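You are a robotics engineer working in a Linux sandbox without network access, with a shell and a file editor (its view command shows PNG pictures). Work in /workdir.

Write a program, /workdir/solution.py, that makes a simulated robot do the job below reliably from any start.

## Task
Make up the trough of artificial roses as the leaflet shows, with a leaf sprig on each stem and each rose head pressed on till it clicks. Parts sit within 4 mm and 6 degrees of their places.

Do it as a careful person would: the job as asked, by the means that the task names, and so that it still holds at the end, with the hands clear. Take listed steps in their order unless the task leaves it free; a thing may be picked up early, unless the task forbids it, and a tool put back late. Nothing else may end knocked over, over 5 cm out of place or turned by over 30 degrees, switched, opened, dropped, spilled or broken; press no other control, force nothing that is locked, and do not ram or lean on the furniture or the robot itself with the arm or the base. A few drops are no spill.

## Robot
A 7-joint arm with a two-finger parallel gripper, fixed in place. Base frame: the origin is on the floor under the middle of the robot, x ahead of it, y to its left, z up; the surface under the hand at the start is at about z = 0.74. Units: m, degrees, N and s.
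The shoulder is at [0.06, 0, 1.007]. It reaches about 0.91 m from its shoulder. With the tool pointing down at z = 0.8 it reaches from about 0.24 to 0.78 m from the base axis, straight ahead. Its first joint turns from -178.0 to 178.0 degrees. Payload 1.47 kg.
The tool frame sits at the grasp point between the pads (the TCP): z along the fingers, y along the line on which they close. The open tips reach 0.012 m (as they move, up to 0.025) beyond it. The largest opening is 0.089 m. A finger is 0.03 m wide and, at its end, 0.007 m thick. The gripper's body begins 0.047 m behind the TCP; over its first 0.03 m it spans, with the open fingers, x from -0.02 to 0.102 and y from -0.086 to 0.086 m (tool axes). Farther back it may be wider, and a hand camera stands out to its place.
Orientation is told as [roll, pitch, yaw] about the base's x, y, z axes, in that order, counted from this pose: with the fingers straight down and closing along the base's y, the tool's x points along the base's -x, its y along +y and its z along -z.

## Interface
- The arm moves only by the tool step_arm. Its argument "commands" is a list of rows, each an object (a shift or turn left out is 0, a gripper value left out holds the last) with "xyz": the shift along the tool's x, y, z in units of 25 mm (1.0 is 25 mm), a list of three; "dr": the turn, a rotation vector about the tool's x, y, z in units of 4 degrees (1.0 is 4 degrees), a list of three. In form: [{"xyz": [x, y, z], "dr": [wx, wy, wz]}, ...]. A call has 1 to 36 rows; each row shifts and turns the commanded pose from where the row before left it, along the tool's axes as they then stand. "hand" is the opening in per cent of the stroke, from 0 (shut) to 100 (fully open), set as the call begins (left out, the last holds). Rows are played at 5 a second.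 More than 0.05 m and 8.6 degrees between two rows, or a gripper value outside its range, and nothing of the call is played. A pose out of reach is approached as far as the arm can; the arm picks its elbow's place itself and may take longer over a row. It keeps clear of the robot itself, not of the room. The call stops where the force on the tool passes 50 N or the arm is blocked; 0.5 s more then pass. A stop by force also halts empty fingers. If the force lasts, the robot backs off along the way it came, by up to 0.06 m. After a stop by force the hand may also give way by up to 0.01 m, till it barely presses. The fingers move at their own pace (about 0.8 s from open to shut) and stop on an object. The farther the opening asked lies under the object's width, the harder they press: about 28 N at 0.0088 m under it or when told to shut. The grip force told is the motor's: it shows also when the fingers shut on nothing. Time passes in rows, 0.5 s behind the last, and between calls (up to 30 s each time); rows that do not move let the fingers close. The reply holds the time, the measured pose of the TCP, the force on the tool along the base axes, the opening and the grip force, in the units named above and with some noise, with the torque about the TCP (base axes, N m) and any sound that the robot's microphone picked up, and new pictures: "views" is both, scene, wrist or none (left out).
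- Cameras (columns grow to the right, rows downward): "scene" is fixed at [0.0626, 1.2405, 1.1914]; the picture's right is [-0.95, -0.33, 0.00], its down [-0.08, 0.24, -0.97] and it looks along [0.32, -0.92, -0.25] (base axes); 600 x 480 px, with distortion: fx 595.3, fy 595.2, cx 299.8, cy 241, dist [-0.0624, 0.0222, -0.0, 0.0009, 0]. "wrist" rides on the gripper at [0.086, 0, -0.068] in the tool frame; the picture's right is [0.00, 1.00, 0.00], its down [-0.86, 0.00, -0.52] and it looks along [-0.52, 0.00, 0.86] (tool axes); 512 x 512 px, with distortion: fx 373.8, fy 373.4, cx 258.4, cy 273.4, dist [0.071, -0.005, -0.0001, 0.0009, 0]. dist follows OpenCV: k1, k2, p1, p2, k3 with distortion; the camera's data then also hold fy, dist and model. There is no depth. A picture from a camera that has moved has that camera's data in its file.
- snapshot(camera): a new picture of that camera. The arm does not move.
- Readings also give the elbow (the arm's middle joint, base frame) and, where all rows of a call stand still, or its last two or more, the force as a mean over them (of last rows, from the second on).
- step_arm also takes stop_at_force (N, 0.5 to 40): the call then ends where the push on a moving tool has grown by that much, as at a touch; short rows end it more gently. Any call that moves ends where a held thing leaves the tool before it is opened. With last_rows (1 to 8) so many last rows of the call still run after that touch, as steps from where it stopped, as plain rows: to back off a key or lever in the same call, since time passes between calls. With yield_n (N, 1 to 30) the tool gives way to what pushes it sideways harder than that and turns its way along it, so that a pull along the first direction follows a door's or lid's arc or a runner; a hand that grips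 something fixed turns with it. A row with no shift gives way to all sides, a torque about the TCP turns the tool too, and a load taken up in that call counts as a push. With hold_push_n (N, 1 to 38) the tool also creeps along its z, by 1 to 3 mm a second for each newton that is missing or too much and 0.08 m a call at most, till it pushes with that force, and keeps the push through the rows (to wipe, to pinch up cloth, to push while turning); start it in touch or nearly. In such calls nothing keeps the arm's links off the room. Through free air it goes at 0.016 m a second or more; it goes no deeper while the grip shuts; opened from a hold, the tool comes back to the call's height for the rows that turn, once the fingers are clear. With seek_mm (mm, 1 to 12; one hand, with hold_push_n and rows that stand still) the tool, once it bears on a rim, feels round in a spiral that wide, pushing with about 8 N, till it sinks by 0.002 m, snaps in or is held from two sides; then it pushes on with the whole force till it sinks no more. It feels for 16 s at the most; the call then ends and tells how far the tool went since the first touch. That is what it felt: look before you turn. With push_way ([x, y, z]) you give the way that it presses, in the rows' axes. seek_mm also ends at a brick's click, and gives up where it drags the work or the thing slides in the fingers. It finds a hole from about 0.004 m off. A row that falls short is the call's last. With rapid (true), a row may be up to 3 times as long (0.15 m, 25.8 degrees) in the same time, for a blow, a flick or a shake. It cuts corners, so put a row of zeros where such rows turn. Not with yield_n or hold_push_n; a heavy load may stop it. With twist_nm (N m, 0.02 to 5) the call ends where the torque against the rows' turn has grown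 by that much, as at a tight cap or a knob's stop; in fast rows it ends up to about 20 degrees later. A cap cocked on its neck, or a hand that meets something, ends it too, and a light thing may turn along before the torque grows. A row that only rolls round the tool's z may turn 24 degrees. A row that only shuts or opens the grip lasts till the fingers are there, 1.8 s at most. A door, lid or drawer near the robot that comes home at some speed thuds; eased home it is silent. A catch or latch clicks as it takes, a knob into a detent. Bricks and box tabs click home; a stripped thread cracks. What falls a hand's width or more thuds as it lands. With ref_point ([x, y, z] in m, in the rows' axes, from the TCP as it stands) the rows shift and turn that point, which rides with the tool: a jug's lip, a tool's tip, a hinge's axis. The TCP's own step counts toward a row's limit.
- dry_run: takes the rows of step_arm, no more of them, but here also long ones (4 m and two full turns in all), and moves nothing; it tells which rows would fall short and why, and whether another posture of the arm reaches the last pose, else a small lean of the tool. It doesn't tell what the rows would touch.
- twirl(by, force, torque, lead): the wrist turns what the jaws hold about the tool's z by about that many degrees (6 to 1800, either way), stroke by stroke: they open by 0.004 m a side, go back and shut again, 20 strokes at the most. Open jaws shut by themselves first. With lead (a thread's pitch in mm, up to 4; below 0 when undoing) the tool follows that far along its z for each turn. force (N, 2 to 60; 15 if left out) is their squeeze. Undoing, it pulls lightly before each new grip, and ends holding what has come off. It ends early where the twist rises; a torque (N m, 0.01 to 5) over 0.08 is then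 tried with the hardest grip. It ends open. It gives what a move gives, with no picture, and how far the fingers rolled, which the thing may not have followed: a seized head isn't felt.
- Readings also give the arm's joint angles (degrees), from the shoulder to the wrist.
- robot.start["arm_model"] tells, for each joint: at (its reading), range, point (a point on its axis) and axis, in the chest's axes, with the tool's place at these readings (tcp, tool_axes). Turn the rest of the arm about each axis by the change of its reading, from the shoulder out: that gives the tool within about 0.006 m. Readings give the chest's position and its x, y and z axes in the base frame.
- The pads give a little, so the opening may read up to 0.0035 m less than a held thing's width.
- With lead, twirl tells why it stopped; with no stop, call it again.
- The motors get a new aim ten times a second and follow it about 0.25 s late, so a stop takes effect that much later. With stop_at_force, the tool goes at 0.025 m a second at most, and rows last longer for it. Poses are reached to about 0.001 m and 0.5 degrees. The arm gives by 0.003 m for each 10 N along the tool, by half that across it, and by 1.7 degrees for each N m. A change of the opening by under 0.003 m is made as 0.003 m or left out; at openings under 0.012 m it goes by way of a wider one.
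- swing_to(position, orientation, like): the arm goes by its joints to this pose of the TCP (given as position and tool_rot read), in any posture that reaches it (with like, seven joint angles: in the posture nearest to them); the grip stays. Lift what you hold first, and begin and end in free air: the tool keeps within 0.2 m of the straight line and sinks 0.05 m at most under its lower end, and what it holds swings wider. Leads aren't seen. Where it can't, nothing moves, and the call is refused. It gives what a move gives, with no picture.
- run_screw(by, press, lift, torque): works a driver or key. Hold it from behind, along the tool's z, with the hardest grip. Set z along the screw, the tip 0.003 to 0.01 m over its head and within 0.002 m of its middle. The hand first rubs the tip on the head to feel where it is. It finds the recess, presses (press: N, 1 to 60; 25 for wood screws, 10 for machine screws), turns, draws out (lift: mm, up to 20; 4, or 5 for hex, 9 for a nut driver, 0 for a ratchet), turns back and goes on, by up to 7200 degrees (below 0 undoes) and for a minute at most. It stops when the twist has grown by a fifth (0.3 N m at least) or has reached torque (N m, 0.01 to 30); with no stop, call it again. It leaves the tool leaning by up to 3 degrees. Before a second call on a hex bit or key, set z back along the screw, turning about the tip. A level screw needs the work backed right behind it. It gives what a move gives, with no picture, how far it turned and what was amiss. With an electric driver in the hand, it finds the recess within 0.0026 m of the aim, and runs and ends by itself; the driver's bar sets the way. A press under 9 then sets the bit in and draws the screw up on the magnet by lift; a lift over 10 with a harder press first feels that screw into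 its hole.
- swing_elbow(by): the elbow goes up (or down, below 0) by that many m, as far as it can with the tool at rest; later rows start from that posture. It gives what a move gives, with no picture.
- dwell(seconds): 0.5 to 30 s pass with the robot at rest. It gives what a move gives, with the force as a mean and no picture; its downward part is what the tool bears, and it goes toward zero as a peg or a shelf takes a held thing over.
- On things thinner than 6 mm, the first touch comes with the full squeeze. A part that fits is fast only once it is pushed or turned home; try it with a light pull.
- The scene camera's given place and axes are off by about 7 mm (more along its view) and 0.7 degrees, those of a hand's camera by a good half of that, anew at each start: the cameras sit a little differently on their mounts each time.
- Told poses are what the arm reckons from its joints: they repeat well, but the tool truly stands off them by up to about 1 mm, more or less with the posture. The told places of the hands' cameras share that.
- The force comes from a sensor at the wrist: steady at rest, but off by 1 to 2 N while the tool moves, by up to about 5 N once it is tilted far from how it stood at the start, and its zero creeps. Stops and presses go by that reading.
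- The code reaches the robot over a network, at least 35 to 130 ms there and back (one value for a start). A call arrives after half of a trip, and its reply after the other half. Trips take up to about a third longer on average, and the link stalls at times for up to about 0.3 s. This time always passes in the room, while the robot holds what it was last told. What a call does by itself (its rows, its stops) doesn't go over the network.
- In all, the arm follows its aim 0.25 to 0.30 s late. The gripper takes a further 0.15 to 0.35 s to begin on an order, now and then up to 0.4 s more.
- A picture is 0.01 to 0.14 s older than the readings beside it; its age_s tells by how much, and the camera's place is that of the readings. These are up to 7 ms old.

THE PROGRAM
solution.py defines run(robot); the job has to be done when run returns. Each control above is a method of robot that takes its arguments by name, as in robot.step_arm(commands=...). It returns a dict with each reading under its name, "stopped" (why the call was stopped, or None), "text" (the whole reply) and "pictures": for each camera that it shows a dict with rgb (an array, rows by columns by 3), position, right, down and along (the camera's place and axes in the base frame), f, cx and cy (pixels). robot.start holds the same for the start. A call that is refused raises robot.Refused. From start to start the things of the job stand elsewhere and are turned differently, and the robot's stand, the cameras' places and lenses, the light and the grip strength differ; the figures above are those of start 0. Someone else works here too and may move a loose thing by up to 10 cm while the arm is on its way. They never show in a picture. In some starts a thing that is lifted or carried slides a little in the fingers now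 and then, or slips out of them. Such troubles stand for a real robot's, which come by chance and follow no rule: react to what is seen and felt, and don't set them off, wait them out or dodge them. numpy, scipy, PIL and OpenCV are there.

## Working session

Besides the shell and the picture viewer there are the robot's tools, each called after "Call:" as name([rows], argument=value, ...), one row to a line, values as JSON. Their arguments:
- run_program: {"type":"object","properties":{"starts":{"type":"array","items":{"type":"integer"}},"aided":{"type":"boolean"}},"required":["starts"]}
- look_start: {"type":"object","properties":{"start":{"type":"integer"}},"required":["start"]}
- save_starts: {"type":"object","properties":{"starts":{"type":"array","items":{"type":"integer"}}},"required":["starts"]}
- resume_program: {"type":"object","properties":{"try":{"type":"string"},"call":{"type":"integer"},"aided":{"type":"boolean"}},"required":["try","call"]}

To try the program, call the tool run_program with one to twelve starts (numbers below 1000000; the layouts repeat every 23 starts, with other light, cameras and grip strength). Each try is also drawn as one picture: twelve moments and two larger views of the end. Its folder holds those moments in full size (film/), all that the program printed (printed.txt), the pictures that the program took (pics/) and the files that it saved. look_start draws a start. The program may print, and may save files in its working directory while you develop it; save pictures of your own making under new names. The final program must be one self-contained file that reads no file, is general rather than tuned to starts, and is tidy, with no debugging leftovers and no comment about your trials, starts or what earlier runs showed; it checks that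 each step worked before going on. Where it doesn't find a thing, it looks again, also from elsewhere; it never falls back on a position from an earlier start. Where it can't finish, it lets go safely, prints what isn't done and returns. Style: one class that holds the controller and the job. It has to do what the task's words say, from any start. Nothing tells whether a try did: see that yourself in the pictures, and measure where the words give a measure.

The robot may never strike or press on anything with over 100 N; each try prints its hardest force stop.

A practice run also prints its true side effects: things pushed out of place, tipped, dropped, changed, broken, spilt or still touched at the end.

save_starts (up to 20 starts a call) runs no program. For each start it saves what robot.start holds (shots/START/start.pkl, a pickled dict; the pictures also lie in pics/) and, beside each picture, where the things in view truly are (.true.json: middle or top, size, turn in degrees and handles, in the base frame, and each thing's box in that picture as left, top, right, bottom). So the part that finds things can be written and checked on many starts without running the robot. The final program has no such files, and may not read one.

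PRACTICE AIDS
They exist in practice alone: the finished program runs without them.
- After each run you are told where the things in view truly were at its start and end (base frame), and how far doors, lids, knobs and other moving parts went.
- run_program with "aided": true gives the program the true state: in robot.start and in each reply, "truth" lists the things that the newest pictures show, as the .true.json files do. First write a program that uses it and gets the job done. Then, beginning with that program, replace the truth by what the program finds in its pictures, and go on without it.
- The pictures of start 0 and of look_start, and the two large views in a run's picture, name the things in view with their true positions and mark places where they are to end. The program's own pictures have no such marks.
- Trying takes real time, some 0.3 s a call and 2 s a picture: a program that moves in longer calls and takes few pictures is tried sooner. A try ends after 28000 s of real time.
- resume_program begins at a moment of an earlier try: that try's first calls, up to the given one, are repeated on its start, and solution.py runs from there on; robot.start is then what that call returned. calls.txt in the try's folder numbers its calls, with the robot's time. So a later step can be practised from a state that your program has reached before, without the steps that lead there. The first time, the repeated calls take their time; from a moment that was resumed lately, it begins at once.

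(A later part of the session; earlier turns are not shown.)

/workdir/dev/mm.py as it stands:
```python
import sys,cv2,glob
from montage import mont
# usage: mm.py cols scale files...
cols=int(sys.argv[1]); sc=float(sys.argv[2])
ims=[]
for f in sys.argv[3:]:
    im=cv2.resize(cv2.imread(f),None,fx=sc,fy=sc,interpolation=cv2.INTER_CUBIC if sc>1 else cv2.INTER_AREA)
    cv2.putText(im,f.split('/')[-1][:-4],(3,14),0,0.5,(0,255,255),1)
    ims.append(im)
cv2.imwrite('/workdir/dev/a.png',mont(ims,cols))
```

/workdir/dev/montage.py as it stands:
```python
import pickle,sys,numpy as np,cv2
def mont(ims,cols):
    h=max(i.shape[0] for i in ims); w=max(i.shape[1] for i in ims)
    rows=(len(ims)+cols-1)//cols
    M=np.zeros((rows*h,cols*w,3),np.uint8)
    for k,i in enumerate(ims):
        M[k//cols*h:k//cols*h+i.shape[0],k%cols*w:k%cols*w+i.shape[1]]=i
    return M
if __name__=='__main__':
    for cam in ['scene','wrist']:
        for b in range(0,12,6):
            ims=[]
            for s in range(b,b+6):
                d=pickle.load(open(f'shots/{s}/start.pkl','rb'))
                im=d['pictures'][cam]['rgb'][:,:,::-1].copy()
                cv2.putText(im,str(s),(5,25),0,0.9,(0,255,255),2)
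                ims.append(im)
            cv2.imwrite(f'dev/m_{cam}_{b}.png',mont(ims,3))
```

View /workdir/dev/a.png

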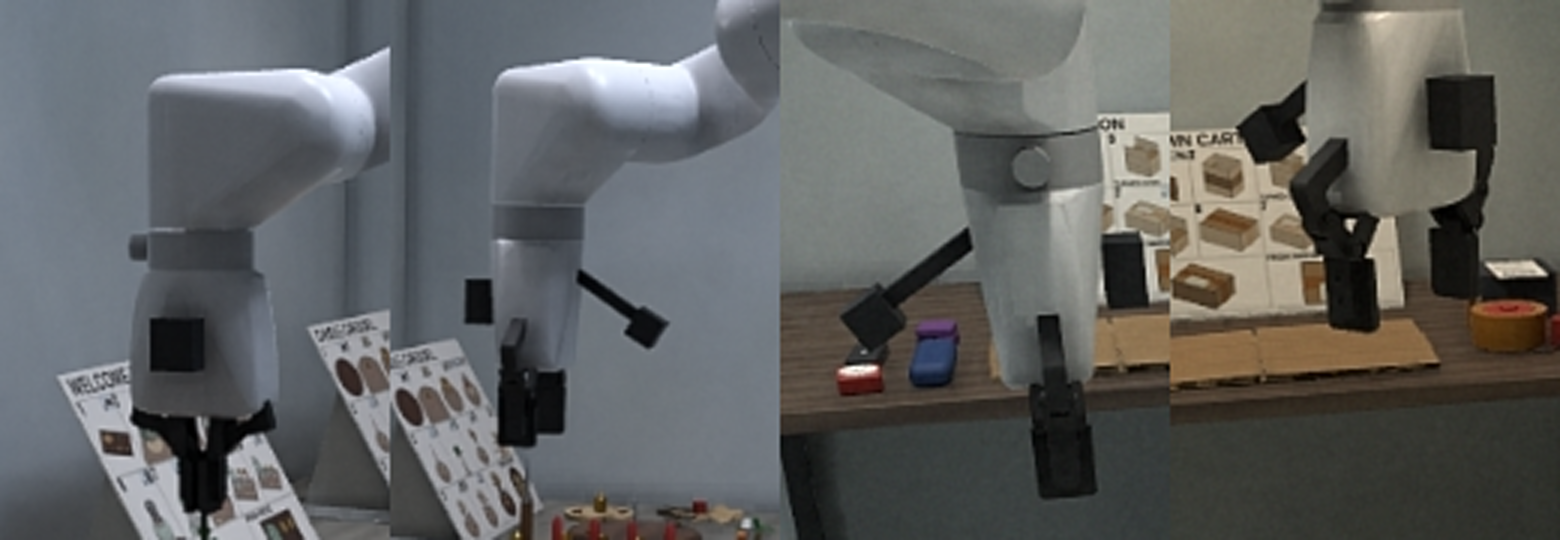

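```bash
cd /workdir; mkdir -p dev/src; cat > dev/src/00_head.py <<'E'
"""Makes up the trough of artificial roses: stems, then leaf sprigs, then rose heads."""
from types import SimpleNamespace as Bag

import cv2
import numpy as np
from scipy import ndimage, optimize, spatial
from scipy.spatial.transform import Rotation

UP = np.array([0.0, 0.0, 1.0])
TOOL_DOWN = np.diag([-1.0, 1.0, -1.0])
TABLE = 0.74
STROKE = 0.089


def unit(v):
    v = np.asarray(v, float)
    return v / np.maximum(np.linalg.norm(v, axis=-1, keepdims=True), 1e-12)


def level(degrees):
    """The level unit vector with this bearing."""
    a = np.radians(degrees)
    return np.array([np.cos(a), np.sin(a), 0.0])


def bearing(v):
    return np.degrees(np.arctan2(v[1], v[0]))


def wrap(degrees, period=360.0):
    return (degrees + period / 2) % period - period / 2


def angle(a, b):
    return np.degrees(np.arccos(np.clip(unit(a) @ unit(b), -1, 1)))


def turn(axis, degrees):
    return Rotation.from_rotvec(unit(axis) * np.radians(degrees)).as_matrix()


def axes(z, x=None):
    """The rotation with this z whose x lies as near to the given x as it can."""
    z = unit(z)
    x = np.eye(3)[np.argmin(np.abs(z))] if x is None else np.asarray(x, float)
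    x = unit(x - z * (x @ z))
    return np.column_stack([x, np.cross(z, x), z])


def pose(rot=np.eye(3), at=(0.0, 0.0, 0.0)):
    out = np.eye(4)
    out[:3, :3], out[:3, 3] = rot, at
    return out


def shifted(frame, by):
    return pose(frame[:3, :3], frame[:3, 3] + by)


def nudged(frame, twist):
    """The frame shifted and turned (a rotation vector) along its own axes."""
    return frame @ pose(Rotation.from_rotvec(twist[3:6]).as_matrix(), twist[:3])


def inverse(frame):
    return pose(frame[:3, :3].T, -frame[:3, :3].T @ frame[:3, 3])


def apply(frame, points):
    return np.asarray(points, float) @ frame[:3, :3].T + frame[:3, 3]


def gap(a, b):
    """The distance (m) and the angle (degrees) between two frames."""
    cosine = (np.trace(a[:3, :3].T @ b[:3, :3]) - 1) / 2
    return np.linalg.norm(a[:3, 3] - b[:3, 3]), np.degrees(np.arccos(np.clip(cosine, -1, 1)))


def between(a, b, count):
    """Frames along the straight way from a to b, without a."""
    vector = Rotation.from_matrix(a[:3, :3].T @ b[:3, :3]).as_rotvec()
    return [pose(a[:3, :3] @ Rotation.from_rotvec(vector * t).as_matrix(), a[:3, 3] + t * (b[:3, 3] - a[:3, 3]))
            for t in np.arange(1, count + 1) / count]


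class RoseTrough:
    """The robot's controller, its eyes and the job."""

    def __init__(self, robot):
        self.robot = robot
        model, chest = robot.start["arm_model"], np.array(robot.start["chest position"])
        self.model_angles = np.array(model["at"])
        self.model_points = np.array(model["point"]) + chest
        self.model_axes = unit(model["axis"])
        tool_axes = Rotation.from_matrix(np.array(model["tool_axes"]).T).as_matrix()
        self.model_tool = pose(tool_axes, np.array(model["tcp"]) + chest)
        self.limits = np.array(model["range"])
        self.shoulder = self.model_points[0]
        self.read(robot.start)
        self.aim = self.tool
        self.mount = inverse(self.tool) @ self.told_camera(robot.start["pictures"]["wrist"])
        self.camera_error = np.eye(4)
E
cat > dev/src/10_arm.py <<'E'

    # ---------------------------------------------------------------- the arm's model

    def chain(self, q):
        """The joints' points and axes and the tool's frame for each row of joint angles."""
        delta = np.radians(np.atleast_2d(q) - self.model_angles)
        count = len(delta)
        rot, at = np.tile(np.eye(3), (count, 1, 1)), np.zeros((count, 3))
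        points, directions = np.empty((count, 7, 3)), np.empty((count, 7, 3))
        for j, (axis, point) in enumerate(zip(self.model_axes, self.model_points)):
            points[:, j], directions[:, j] = rot @ point + at, rot @ axis
            skew = np.cross(np.eye(3), axis)
            step = (np.eye(3) + np.sin(delta[:, j])[:, None, None] * skew
                    + (1 - np.cos(delta[:, j]))[:, None, None] * (skew @ skew))
            rot = rot @ step
            at = points[:, j] - rot @ point
        tools = np.tile(np.eye(4), (count, 1, 1))
        tools[:, :3, :3], tools[:, :3, 3] = rot @ self.model_tool[:3, :3], rot @ self.model_tool[:3, 3] + at
        return points, directions, tools

    def solve(self, targets, seed=None):
        """Joint angles, elbow up, for each target, and whether they reach it well within the joints' ranges."""
        targets = np.reshape(targets, (-1, 4, 4))
        if seed is None:
            wrist = targets[:, :3, 3] - 0.25 * targets[:, :3, 2] - self.shoulder
            q = np.tile([0.0, 10.0, 0.0, 100.0, 0.0, 60.0, 0.0], (len(targets), 1))
            q[:, 0] = np.degrees(np.arctan2(wrist[:, 1], wrist[:, 0]))
            own = np.swapaxes(self.chain(q)[2][:, :3, :3], 1, 2) @ targets[:, :3, :3]
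            q[:, 6] = np.degrees(np.arctan2(own[:, 1, 0] - own[:, 0, 1], own[:, 0, 0] + own[:, 1, 1]))
        else:
            q = np.array(np.broadcast_to(seed, (len(targets), 7)), float)
        free = [0, 1, 3, 4, 5, 6]
        busy, miss = np.arange(len(q)), np.ones(len(q))
        for _ in range(40):
            points, directions, tools = self.chain(q[busy])
            goal = targets[busy]
            spin = Rotation.from_matrix(goal[:, :3, :3] @ np.swapaxes(tools[:, :3, :3], 1, 2)).as_rotvec()
            error = np.hstack([goal[:, :3, 3] - tools[:, :3, 3], 0.3 * spin])
            miss[busy] = np.linalg.norm(error, axis=1)
            jacobian = np.concatenate([np.cross(directions, tools[:, None, :3, 3] - points), 0.3 * directions], 2)[:, free]
            normal = jacobian @ np.swapaxes(jacobian, 1, 2) + (1e-5 + 0.02 * miss[busy])[:, None, None] * np.eye(6)
            step = np.degrees(np.linalg.solve(normal, jacobian @ error[..., None])[..., 0])
            q[busy[:, None], free] += step / np.maximum(1, np.abs(step).max(1, keepdims=True) / 25)
            q[:, 3] = np.maximum(q[:, 3], 20.0)
            busy = busy[miss[busy] > 1e-4]
            if not len(busy):
                break
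        if seed is None:
            q[:, 6] = wrap(q[:, 6])
        inside = np.all((q > self.limits[:, 0] + 5) & (q < self.limits[:, 1] - 5), axis=1)
        return q, (miss < 3e-4) & inside & (q[:, 3] > 26)
E
cat > dev/src/20_move.py <<'E'

    # ---------------------------------------------------------------- moving

    def read(self, reply):
        self.reply = reply
        rot = Rotation.from_euler("xyz", reply["tool_rot"], degrees=True).as_matrix() @ TOOL_DOWN
        self.tool = pose(rot, reply["position"])
        self.q = np.array(reply["joint angles"], float)
        self.width = reply["grip_width"]
        self.force = np.array(reply["wrist_force"])
        return reply

    def play(self, frames, **options):
        """Sends the tool through these frames, one row each. Returns why it stopped, or None."""
        for first in range(0, len(frames), 36):
            rows = []
            for frame in frames[first:first + 36]:
                step = inverse(self.aim) @ frame
                spin = np.degrees(Rotation.from_matrix(step[:3, :3]).as_rotvec())
                rows.append({"xyz": (step[:3, 3] / 0.025).tolist(), "dr": (spin / 4).tolist()})
                self.aim = frame
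            stopped = self.read(self.robot.step_arm(commands=rows, **options))["stopped"]
            if stopped:
                self.aim = self.tool
                return stopped
        return None

    def line(self, target, pace=0.04, **options):
        distance, degrees = gap(self.aim, target)
        return self.play(between(self.aim, target, int(max(distance / pace, degrees / 8)) + 1), **options)

    def swing(self, target, like):
        rpy = Rotation.from_matrix(target[:3, :3] @ TOOL_DOWN).as_euler("xyz", degrees=True)
        self.read(self.robot.swing_to(position=target[:3, 3].tolist(), orientation=rpy.tolist(), like=list(map(float, like))))
        self.aim = self.tool if self.reply["stopped"] else target

    def grip(self, width):
        self.play([self.aim], hand=float(np.clip(100 * width / STROKE, 0, 100)))
E
cat > dev/src/30_cam.py <<'E'

    # ---------------------------------------------------------------- pictures

    @staticmethod
    def told_camera(picture):
        rot = Rotation.from_matrix(np.column_stack([picture["right"], picture["down"], picture["along"]]))
        return pose(rot.as_matrix(), picture["position"])

    def view_of(self, picture):
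        lens = np.array([[picture["f"], 0, picture["cx"]], [0, picture.get("fy", picture["f"]), picture["cy"]], [0, 0, 1.0]])
        told = self.told_camera(picture)
        return Bag(rgb=np.asarray(picture["rgb"]), told=told, frame=told, lens=lens,
                   dist=np.array(picture.get("dist", np.zeros(5)), float), tool=self.tool, width=self.width)

    def look(self):
        view = self.view_of(self.robot.snapshot(camera="wrist")["pictures"]["wrist"])
        view.frame = view.told @ self.camera_error
        return view

    @staticmethod
    def pixels(view, points):
        local = (np.asarray(points, float) - view.frame[:3, 3]) @ view.frame[:3, :3]
        depth = np.maximum(local[..., 2], 1e-3)
        x, y = np.clip(local[..., 0] / depth, -2, 2), np.clip(local[..., 1] / depth, -2, 2)
        k1, k2, p1, p2, k3 = view.dist
        r2 = x * x + y * y
        bend = 1 + r2 * (k1 + r2 * (k2 + r2 * k3))
        u = x * bend + 2 * p1 * x * y + p2 * (r2 + 2 * x * x)
        v = y * bend + p1 * (r2 + 2 * y * y) + 2 * p2 * x * y
        return np.stack([view.lens[0, 0] * u + view.lens[0, 2], view.lens[1, 1] * v + view.lens[1, 2]], -1)

    @staticmethod
    def rays(view, pixels):
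        flat = cv2.undistortPoints(np.array(pixels, float).reshape(-1, 1, 2), view.lens, view.dist).reshape(-1, 2)
        return unit(np.c_[flat, np.ones(len(flat))] @ view.frame[:3, :3].T).reshape(np.shape(pixels)[:-1] + (3,))

    def on_level(self, view, pixels, height):
        """Where these pixels' rays meet the level plane at that height."""
        rays, eye = self.rays(view, pixels), view.frame[:3, 3]
        return eye + rays * ((height - eye[2]) / np.minimum(rays[..., 2:], -1e-6))

    def eye_pose(self, eye, target, top):
        """The tool's frame that puts the camera at eye, aimed at target, with the picture's top toward top."""
        along = unit(target - eye)
        return pose(axes(along, np.cross(along, top)), eye) @ inverse(self.mount)
E
cat > dev/build.sh <<'E'
#!/bin/bash
cd /workdir/dev; cat src/*.py > rose.py
E
chmod +x dev/build.sh; dev/build.sh
cat > solution.py <<'E'
import sys,os,pickle,time
sys.path.insert(0,'/workdir/dev')
def run(robot):
    from rose import RoseTrough,np,level,bearing,UP,gap,inverse,shifted
    j=RoseTrough(robot)
    az=[bearing(np.array(t['centre'])-j.shoulder) for t in robot.start['truth']]
    mid=(min(az)+max(az))/2
    views=[];T={}
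    j.line(shifted(j.aim,[0,0,1.12-j.aim[2,3]]))
    k=0
    for a in mid+np.arange(-3,4)*15:
        for r in (0.48,0.58,0.68)[::(-1)**k]:
            eye=j.shoulder+level(a)*r; eye[2]=1.2
            P=j.eye_pose(eye,eye-UP,level(a))
            q,ok=j.solve(P)
            if not views: j.swing(P,q[0])
            else: j.line(P)
            rep=robot.snapshot(camera='wrist'); v=j.view_of(rep['pictures']['wrist']); v.q=j.q; views.append(vars(v))
            for t in rep['truth']: T[t['name'],tuple(t['centre'])]=t
            if r==0.58: print(ok,np.round(q[0]),j.q,np.round(gap(j.tool,P),4),np.round((inverse(v.tool)@v.told)[:3,3]*1000,1))
        k+=1
    pickle.dump(dict(views=views,truth=list(T.values()),start=dict(robot.start)),open('survey.pkl','wb'))
E
```

```text
(no output)
```

Call:
run_program(starts=[1], aided=true)

```text
start 1: the program ran to its end; ended at 38 s after 43 calls; force stops 0; side effects: none; picture: runs/008_start1/film.png
truly, at the start (base frame, m): white flower trough middle [0.356, 0.382, 0.777], turned -152.0 degrees; short stem middle [0.085, 0.558, 0.814], turned -45.0 degrees; leaf sprig middle [0.402, 0.15, 0.754], turned 144.0 degrees; medium stem middle [0.128, 0.6, 0.826], turned -45.0 degrees; leaf sprig middle [0.414, 0.229, 0.764], turned -45.0 degrees; long stem middle [0.214, 0.685, 0.839], turned -45.0 degrees; leaf sprig middle [0.479, 0.24, 0.756], turned -36.0 degrees; medium stem middle [0.171, 0.643, 0.826], turned -45.0 degrees; leaf sprig middle [0.359, 0.105, 0.75], turned -47.0 degrees; short stem middle [0.041, 0.515, 0.813], turned -45.0 degrees; leaf sprig middle [0.515, 0.33, 0.764], turned 161.0 degrees; white rose head middle [-0.059, 0.514, 0.762], turned -66.0 degrees; pink rose head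 middle [0.161, 0.487, 0.762], turned -85.0 degrees; purple rose head middle [0.1, 0.402, 0.762], turned -136.0 degrees; pink rose head middle [0.229, 0.788, 0.762], turned -71.0 degrees; white rose head middle [0.258, 0.644, 0.762], turned -141.0 degrees
truly, at the end (base frame, m): white flower trough middle [0.356, 0.382, 0.777], turned -152.0 degrees; short stem middle [0.085, 0.558, 0.814], turned -45.0 degrees; leaf sprig middle [0.402, 0.15, 0.754], turned 144.0 degrees; medium stem middle [0.128, 0.6, 0.826], turned -45.0 degrees; leaf sprig middle [0.414, 0.229, 0.764], turned -45.0 degrees; long stem middle [0.214, 0.685, 0.839], turned -45.0 degrees; leaf sprig middle [0.479, 0.24, 0.756], turned -36.0 degrees; medium stem middle [0.171, 0.643, 0.826], turned -45.0 degrees; leaf sprig middle [0.359, 0.105, 0.75], turned -47.0 degrees; short stem middle [0.041, 0.515, 0.813], turned -45.0 degrees; leaf sprig middle [0.515, 0.33, 0.764], turned 161.0 degrees; white rose head middle [-0.059, 0.514, 0.762], turned -66.0 degrees; pink rose head middle [0.161, 0.487, 0.762], turned -85.0 degrees; purple rose head middle [0.1, 0.402, 0.762], turned -136.0 degrees; pink rose head middle [0.229, 0.788, 0.762], turned -71.0 degrees; white rose head middle [0.258, 0.644, 0.762], turned -141.0 degrees
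[ True] [ 16. -10.   0. 119.  -0.  40.   0.] [ 15.9 -10.3   0.2 118.9   0.4  40.3  -0.4] [0.0005 0.2058] [ 87.   -0.5 -68.6]
[ True] [ 31. -10.   0. 119.  -0.  40.   0.] [ 23.1 -10.6   7.6 119.3   2.5  40.   -1.7] [0.0011 0.1416] [ 87.1  -0.5 -68.9]
[ True] [ 46. -10.   0. 119.  -0.  40.   0.] [ 30.4 -10.9  14.7 119.2   4.7  40.2  -3.3] [0.0013 0.1505] [ 87.1  -0.4 -68.7]
[ True] [ 61. -10.   0. 119.  -0.  40.   0.] [ 37.2 -11.3  22.5 119.    6.9  40.4  -4.5] [0.0006 0.2553] [ 87.1  -0.4 -68.7]
[ True] [ 76. -10.   0. 119.  -0.  40.   0.] [ 44.  -11.9  29.9 118.7   9.6  40.9  -6.4] [0.0004 0.3628] [ 87.4  -0.4 -68.8]
[ True] [ 91. -10.   0. 119.  -0.  40.   0.] [ 53.2 -13.   35.3 118.8  12.2  41.1  -8.3] [0.0012 0.2159] [ 87.2  -0.6 -68.8]
[ True] [106. -10.   0. 119.  -0.  40.   0.] [ 68.  -12.7  35.4 118.7  12.3  41.1  -8.5] [0.0009 0.145 ] [ 87.7  -0.6 -68.5]
```

```bash
cd /workdir; ls runs; cat runs/008*/printed.txt; python3 dev/mm.py 6 0.6 $(ls runs/008*/pics/*wrist.png | tail -n 18); df -h /workdir | tail -1
```

```text
002_start1
004_start0
005_start0
006_start0
007_start0
008_start1
[ True] [ 16. -10.   0. 119.  -0.  40.   0.] [ 15.9 -10.3   0.2 118.9   0.4  40.3  -0.4] [0.0005 0.2058] [ 87.   -0.5 -68.6]
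[ True] [ 31. -10.   0. 119.  -0.  40.   0.] [ 23.1 -10.6   7.6 119.3   2.5  40.   -1.7] [0.0011 0.1416] [ 87.1  -0.5 -68.9]
[ True] [ 46. -10.   0. 119.  -0.  40.   0.] [ 30.4 -10.9  14.7 119.2   4.7  40.2  -3.3] [0.0013 0.1505] [ 87.1  -0.4 -68.7]
[ True] [ 61. -10.   0. 119.  -0.  40.   0.] [ 37.2 -11.3  22.5 119.    6.9  40.4  -4.5] [0.0006 0.2553] [ 87.1  -0.4 -68.7]
[ True] [ 76. -10.   0. 119.  -0.  40.   0.] [ 44.  -11.9  29.9 118.7   9.6  40.9  -6.4] [0.0004 0.3628] [ 87.4  -0.4 -68.8]
[ True] [ 91. -10.   0. 119.  -0.  40.   0.] [ 53.2 -13.   35.3 118.8  12.2  41.1  -8.3] [0.0012 0.2159] [ 87.2  -0.6 -68.8]
[ True] [106. -10.   0. 119.  -0.  40.   0.] [ 68.  -12.7  35.4 118.7  12.3  41.1  -8.5] [0.0009 0.145 ] [ 87.7  -0.6 -68.5]
/dev/vda        252G  1.5G   80G   2% /
```

View /workdir/dev/a.png

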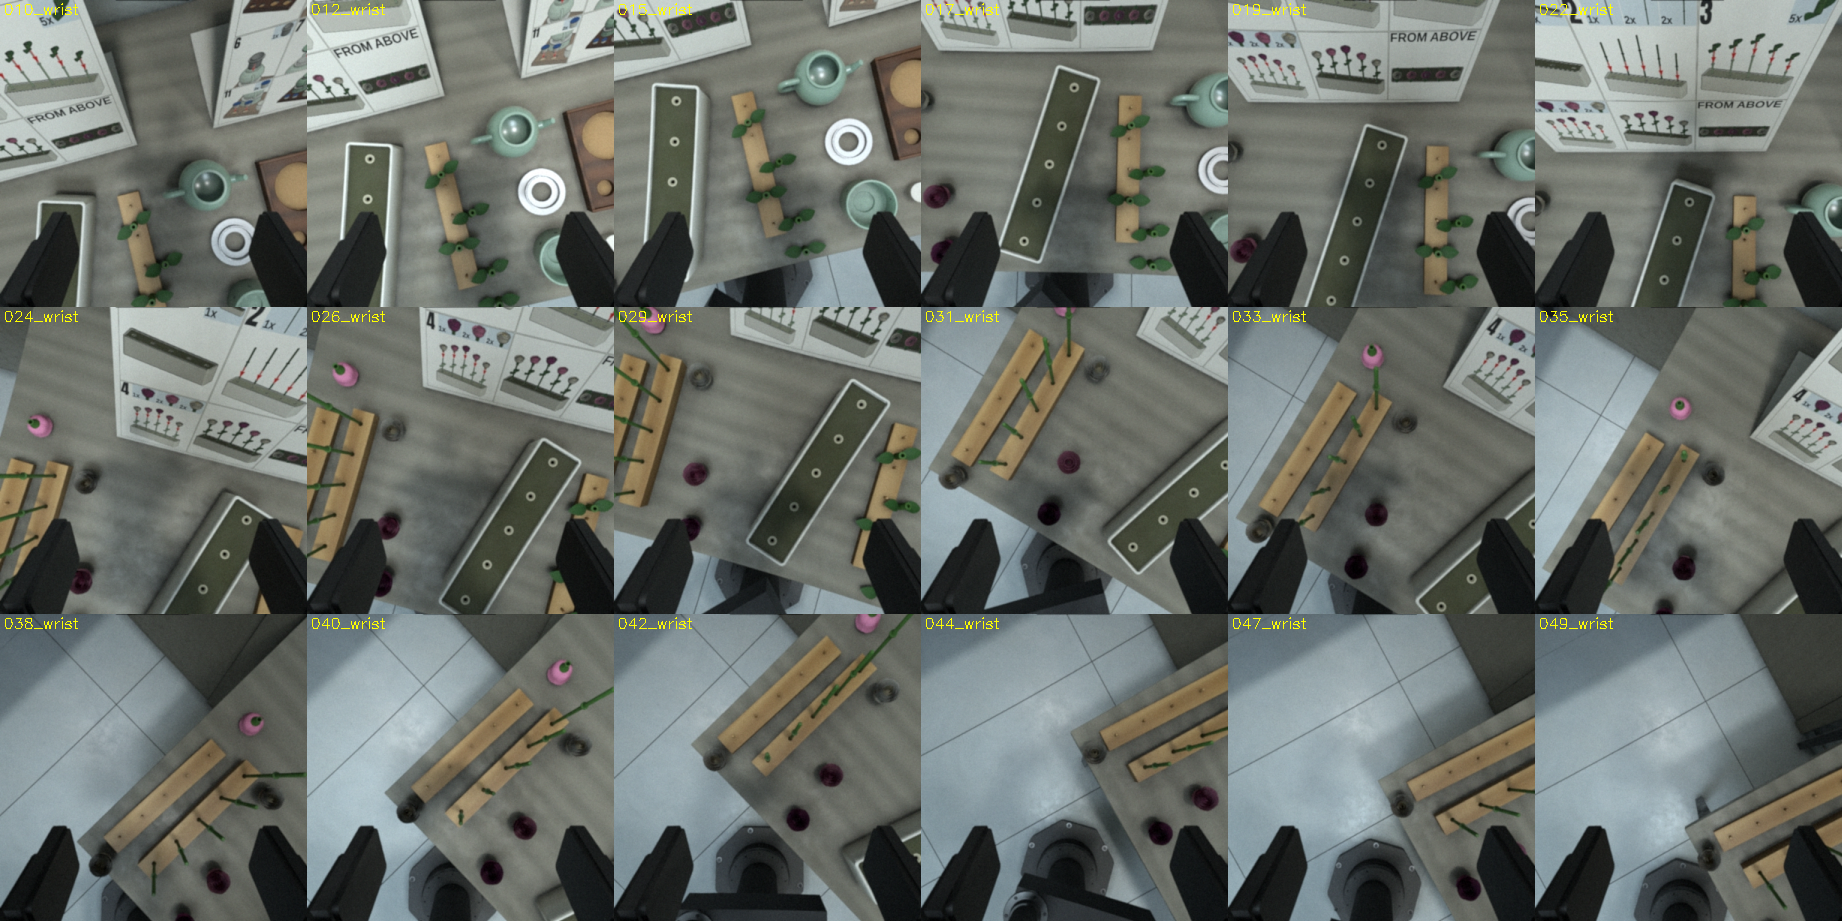

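```bash
cd /workdir; cat > solution.py <<'E'
import sys,os,pickle,time
sys.path.insert(0,'/workdir/dev')
def run(robot):
    from rose import RoseTrough,np,level,bearing,UP,gap,inverse,shifted,pose,axes,apply
    j=RoseTrough(robot)
    az=[bearing(np.array(t['centre'])-j.shoulder) for t in robot.start['truth']]
    mid=(min(az)+max(az))/2
    views=[];T={}
    j.line(shifted(j.aim,[0,0,1.12-j.aim[2,3]]))
    k=0
    for a in mid+np.arange(-3,4)*15:
        for r in (0.48,0.58,0.68)[::(-1)**k]:
            eye=j.shoulder+level(a)*r; eye[2]=1.2
            P=j.eye_pose(eye,eye-UP,level(a))
            q,ok=j.solve(P)
            if not views: j.swing(P,q[0])
            else: j.line(P)
            rep=robot.snapshot(camera='wrist'); v=j.view_of(rep['pictures']['wrist']); v.q=j.q; v.truth=rep['truth']; views.append(vars(v))
            for t in rep['truth']: T[t['name'],tuple(t['centre'])]=t
        k+=1
    pickle.dump(dict(views=views,truth=list(T.values()),start=dict(robot.start)),open('survey.pkl','wb'))
    log=open('log.txt','w')
    L=views[-1]['truth']; tr=[t for t in L if 'trough' in t['name']][0]
    def room(t):
        c=np.array(t['centre']); d=c-tr['centre']; u=level(tr['yaw']); al=np.clip(d@u,-.13,.13)
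        return min([np.linalg.norm((d-al*u)[:2])-.04]+[np.linalg.norm((c-o['centre'])[:2]) for o in L if o is not t and ('stem' in o['name'] or 'head' in o['name'])])
    rr=lambda t:np.linalg.norm((np.array(t['centre'])-j.shoulder)[:2])
    picks=[]
    for kind in('head','sprig'):
        C=[t for t in L if kind in t['name'] and rr(t)<.62 and t['tilt']<3]
        if C and room(max(C,key=room))>.07: picks.append(max(C,key=room))
    picks.append(min([t for t in L if 'stem' in t['name']],key=rr))
    def find(t,near): 
        return min([o for o in j.reply['truth'] if o['name']==t['name']],key=lambda o:np.linalg.norm((np.array(o['centre'])-near)[:2]))
    for t in picks:
        c=np.array(t['centre']); a=bearing(c-j.shoulder)
        yaw=a if 'head' in t['name'] else t['yaw']+180*round((a-t['yaw'])/180)
        R=axes(-UP,level(yaw)); top=t['foot_top_z'][1]
        z=top+(-.01 if 'head' in t['name'] else .015 if 'sprig' in t['name'] else -.015)
        H=pose(R,[c[0],c[1],1.08]); j.swing(H,j.solve(H)[0][0]); j.grip(.065 if 'head' in t['name'] else .03)
        j.line(pose(R,[c[0],c[1],z+.06])); robot.snapshot(camera='wrist'); j.grip(j.width)
        n=find(t,c); print(t['name'],'moved',np.round(np.array(n['centre'])-c,3),n['yaw']-t['yaw'],n['tilt'],file=log)
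        if np.linalg.norm(np.array(n['centre'])-c)>.005: j.line(H); continue
        G=pose(R,[c[0],c[1],z]); j.line(G,.02); j.grip(0)
        def rec(tag):
            n=find(t,j.tool[:3,3]); print('  ',tag,j.reply['clock'],np.round(apply(inverse(j.tool),n['centre'])*1000),round(n['yaw']-bearing(j.tool[:3,0])),n['tilt'],n['centre'],j.width,j.reply['stopped'],[l for l in j.reply['text'].split('\n') if 'heard' in l],file=log)
        rec('shut'); j.line(H); rec('up')
        for s in range(3):
            p=j.shoulder+level(a+(15,-15,0)[s])*.45; p[2]=1.14
            j.line(pose(R,p)); rec('carry')
        robot.snapshot(camera='wrist')
        j.line(H); rec('back')
        if j.width>.003 and 'stem' not in t['name']: j.line(shifted(G,[0,0,.002]),stop_at_force=8); j.grip(j.width+.02); j.line(H)
    log.close()
E
```

```text
(no output)
```

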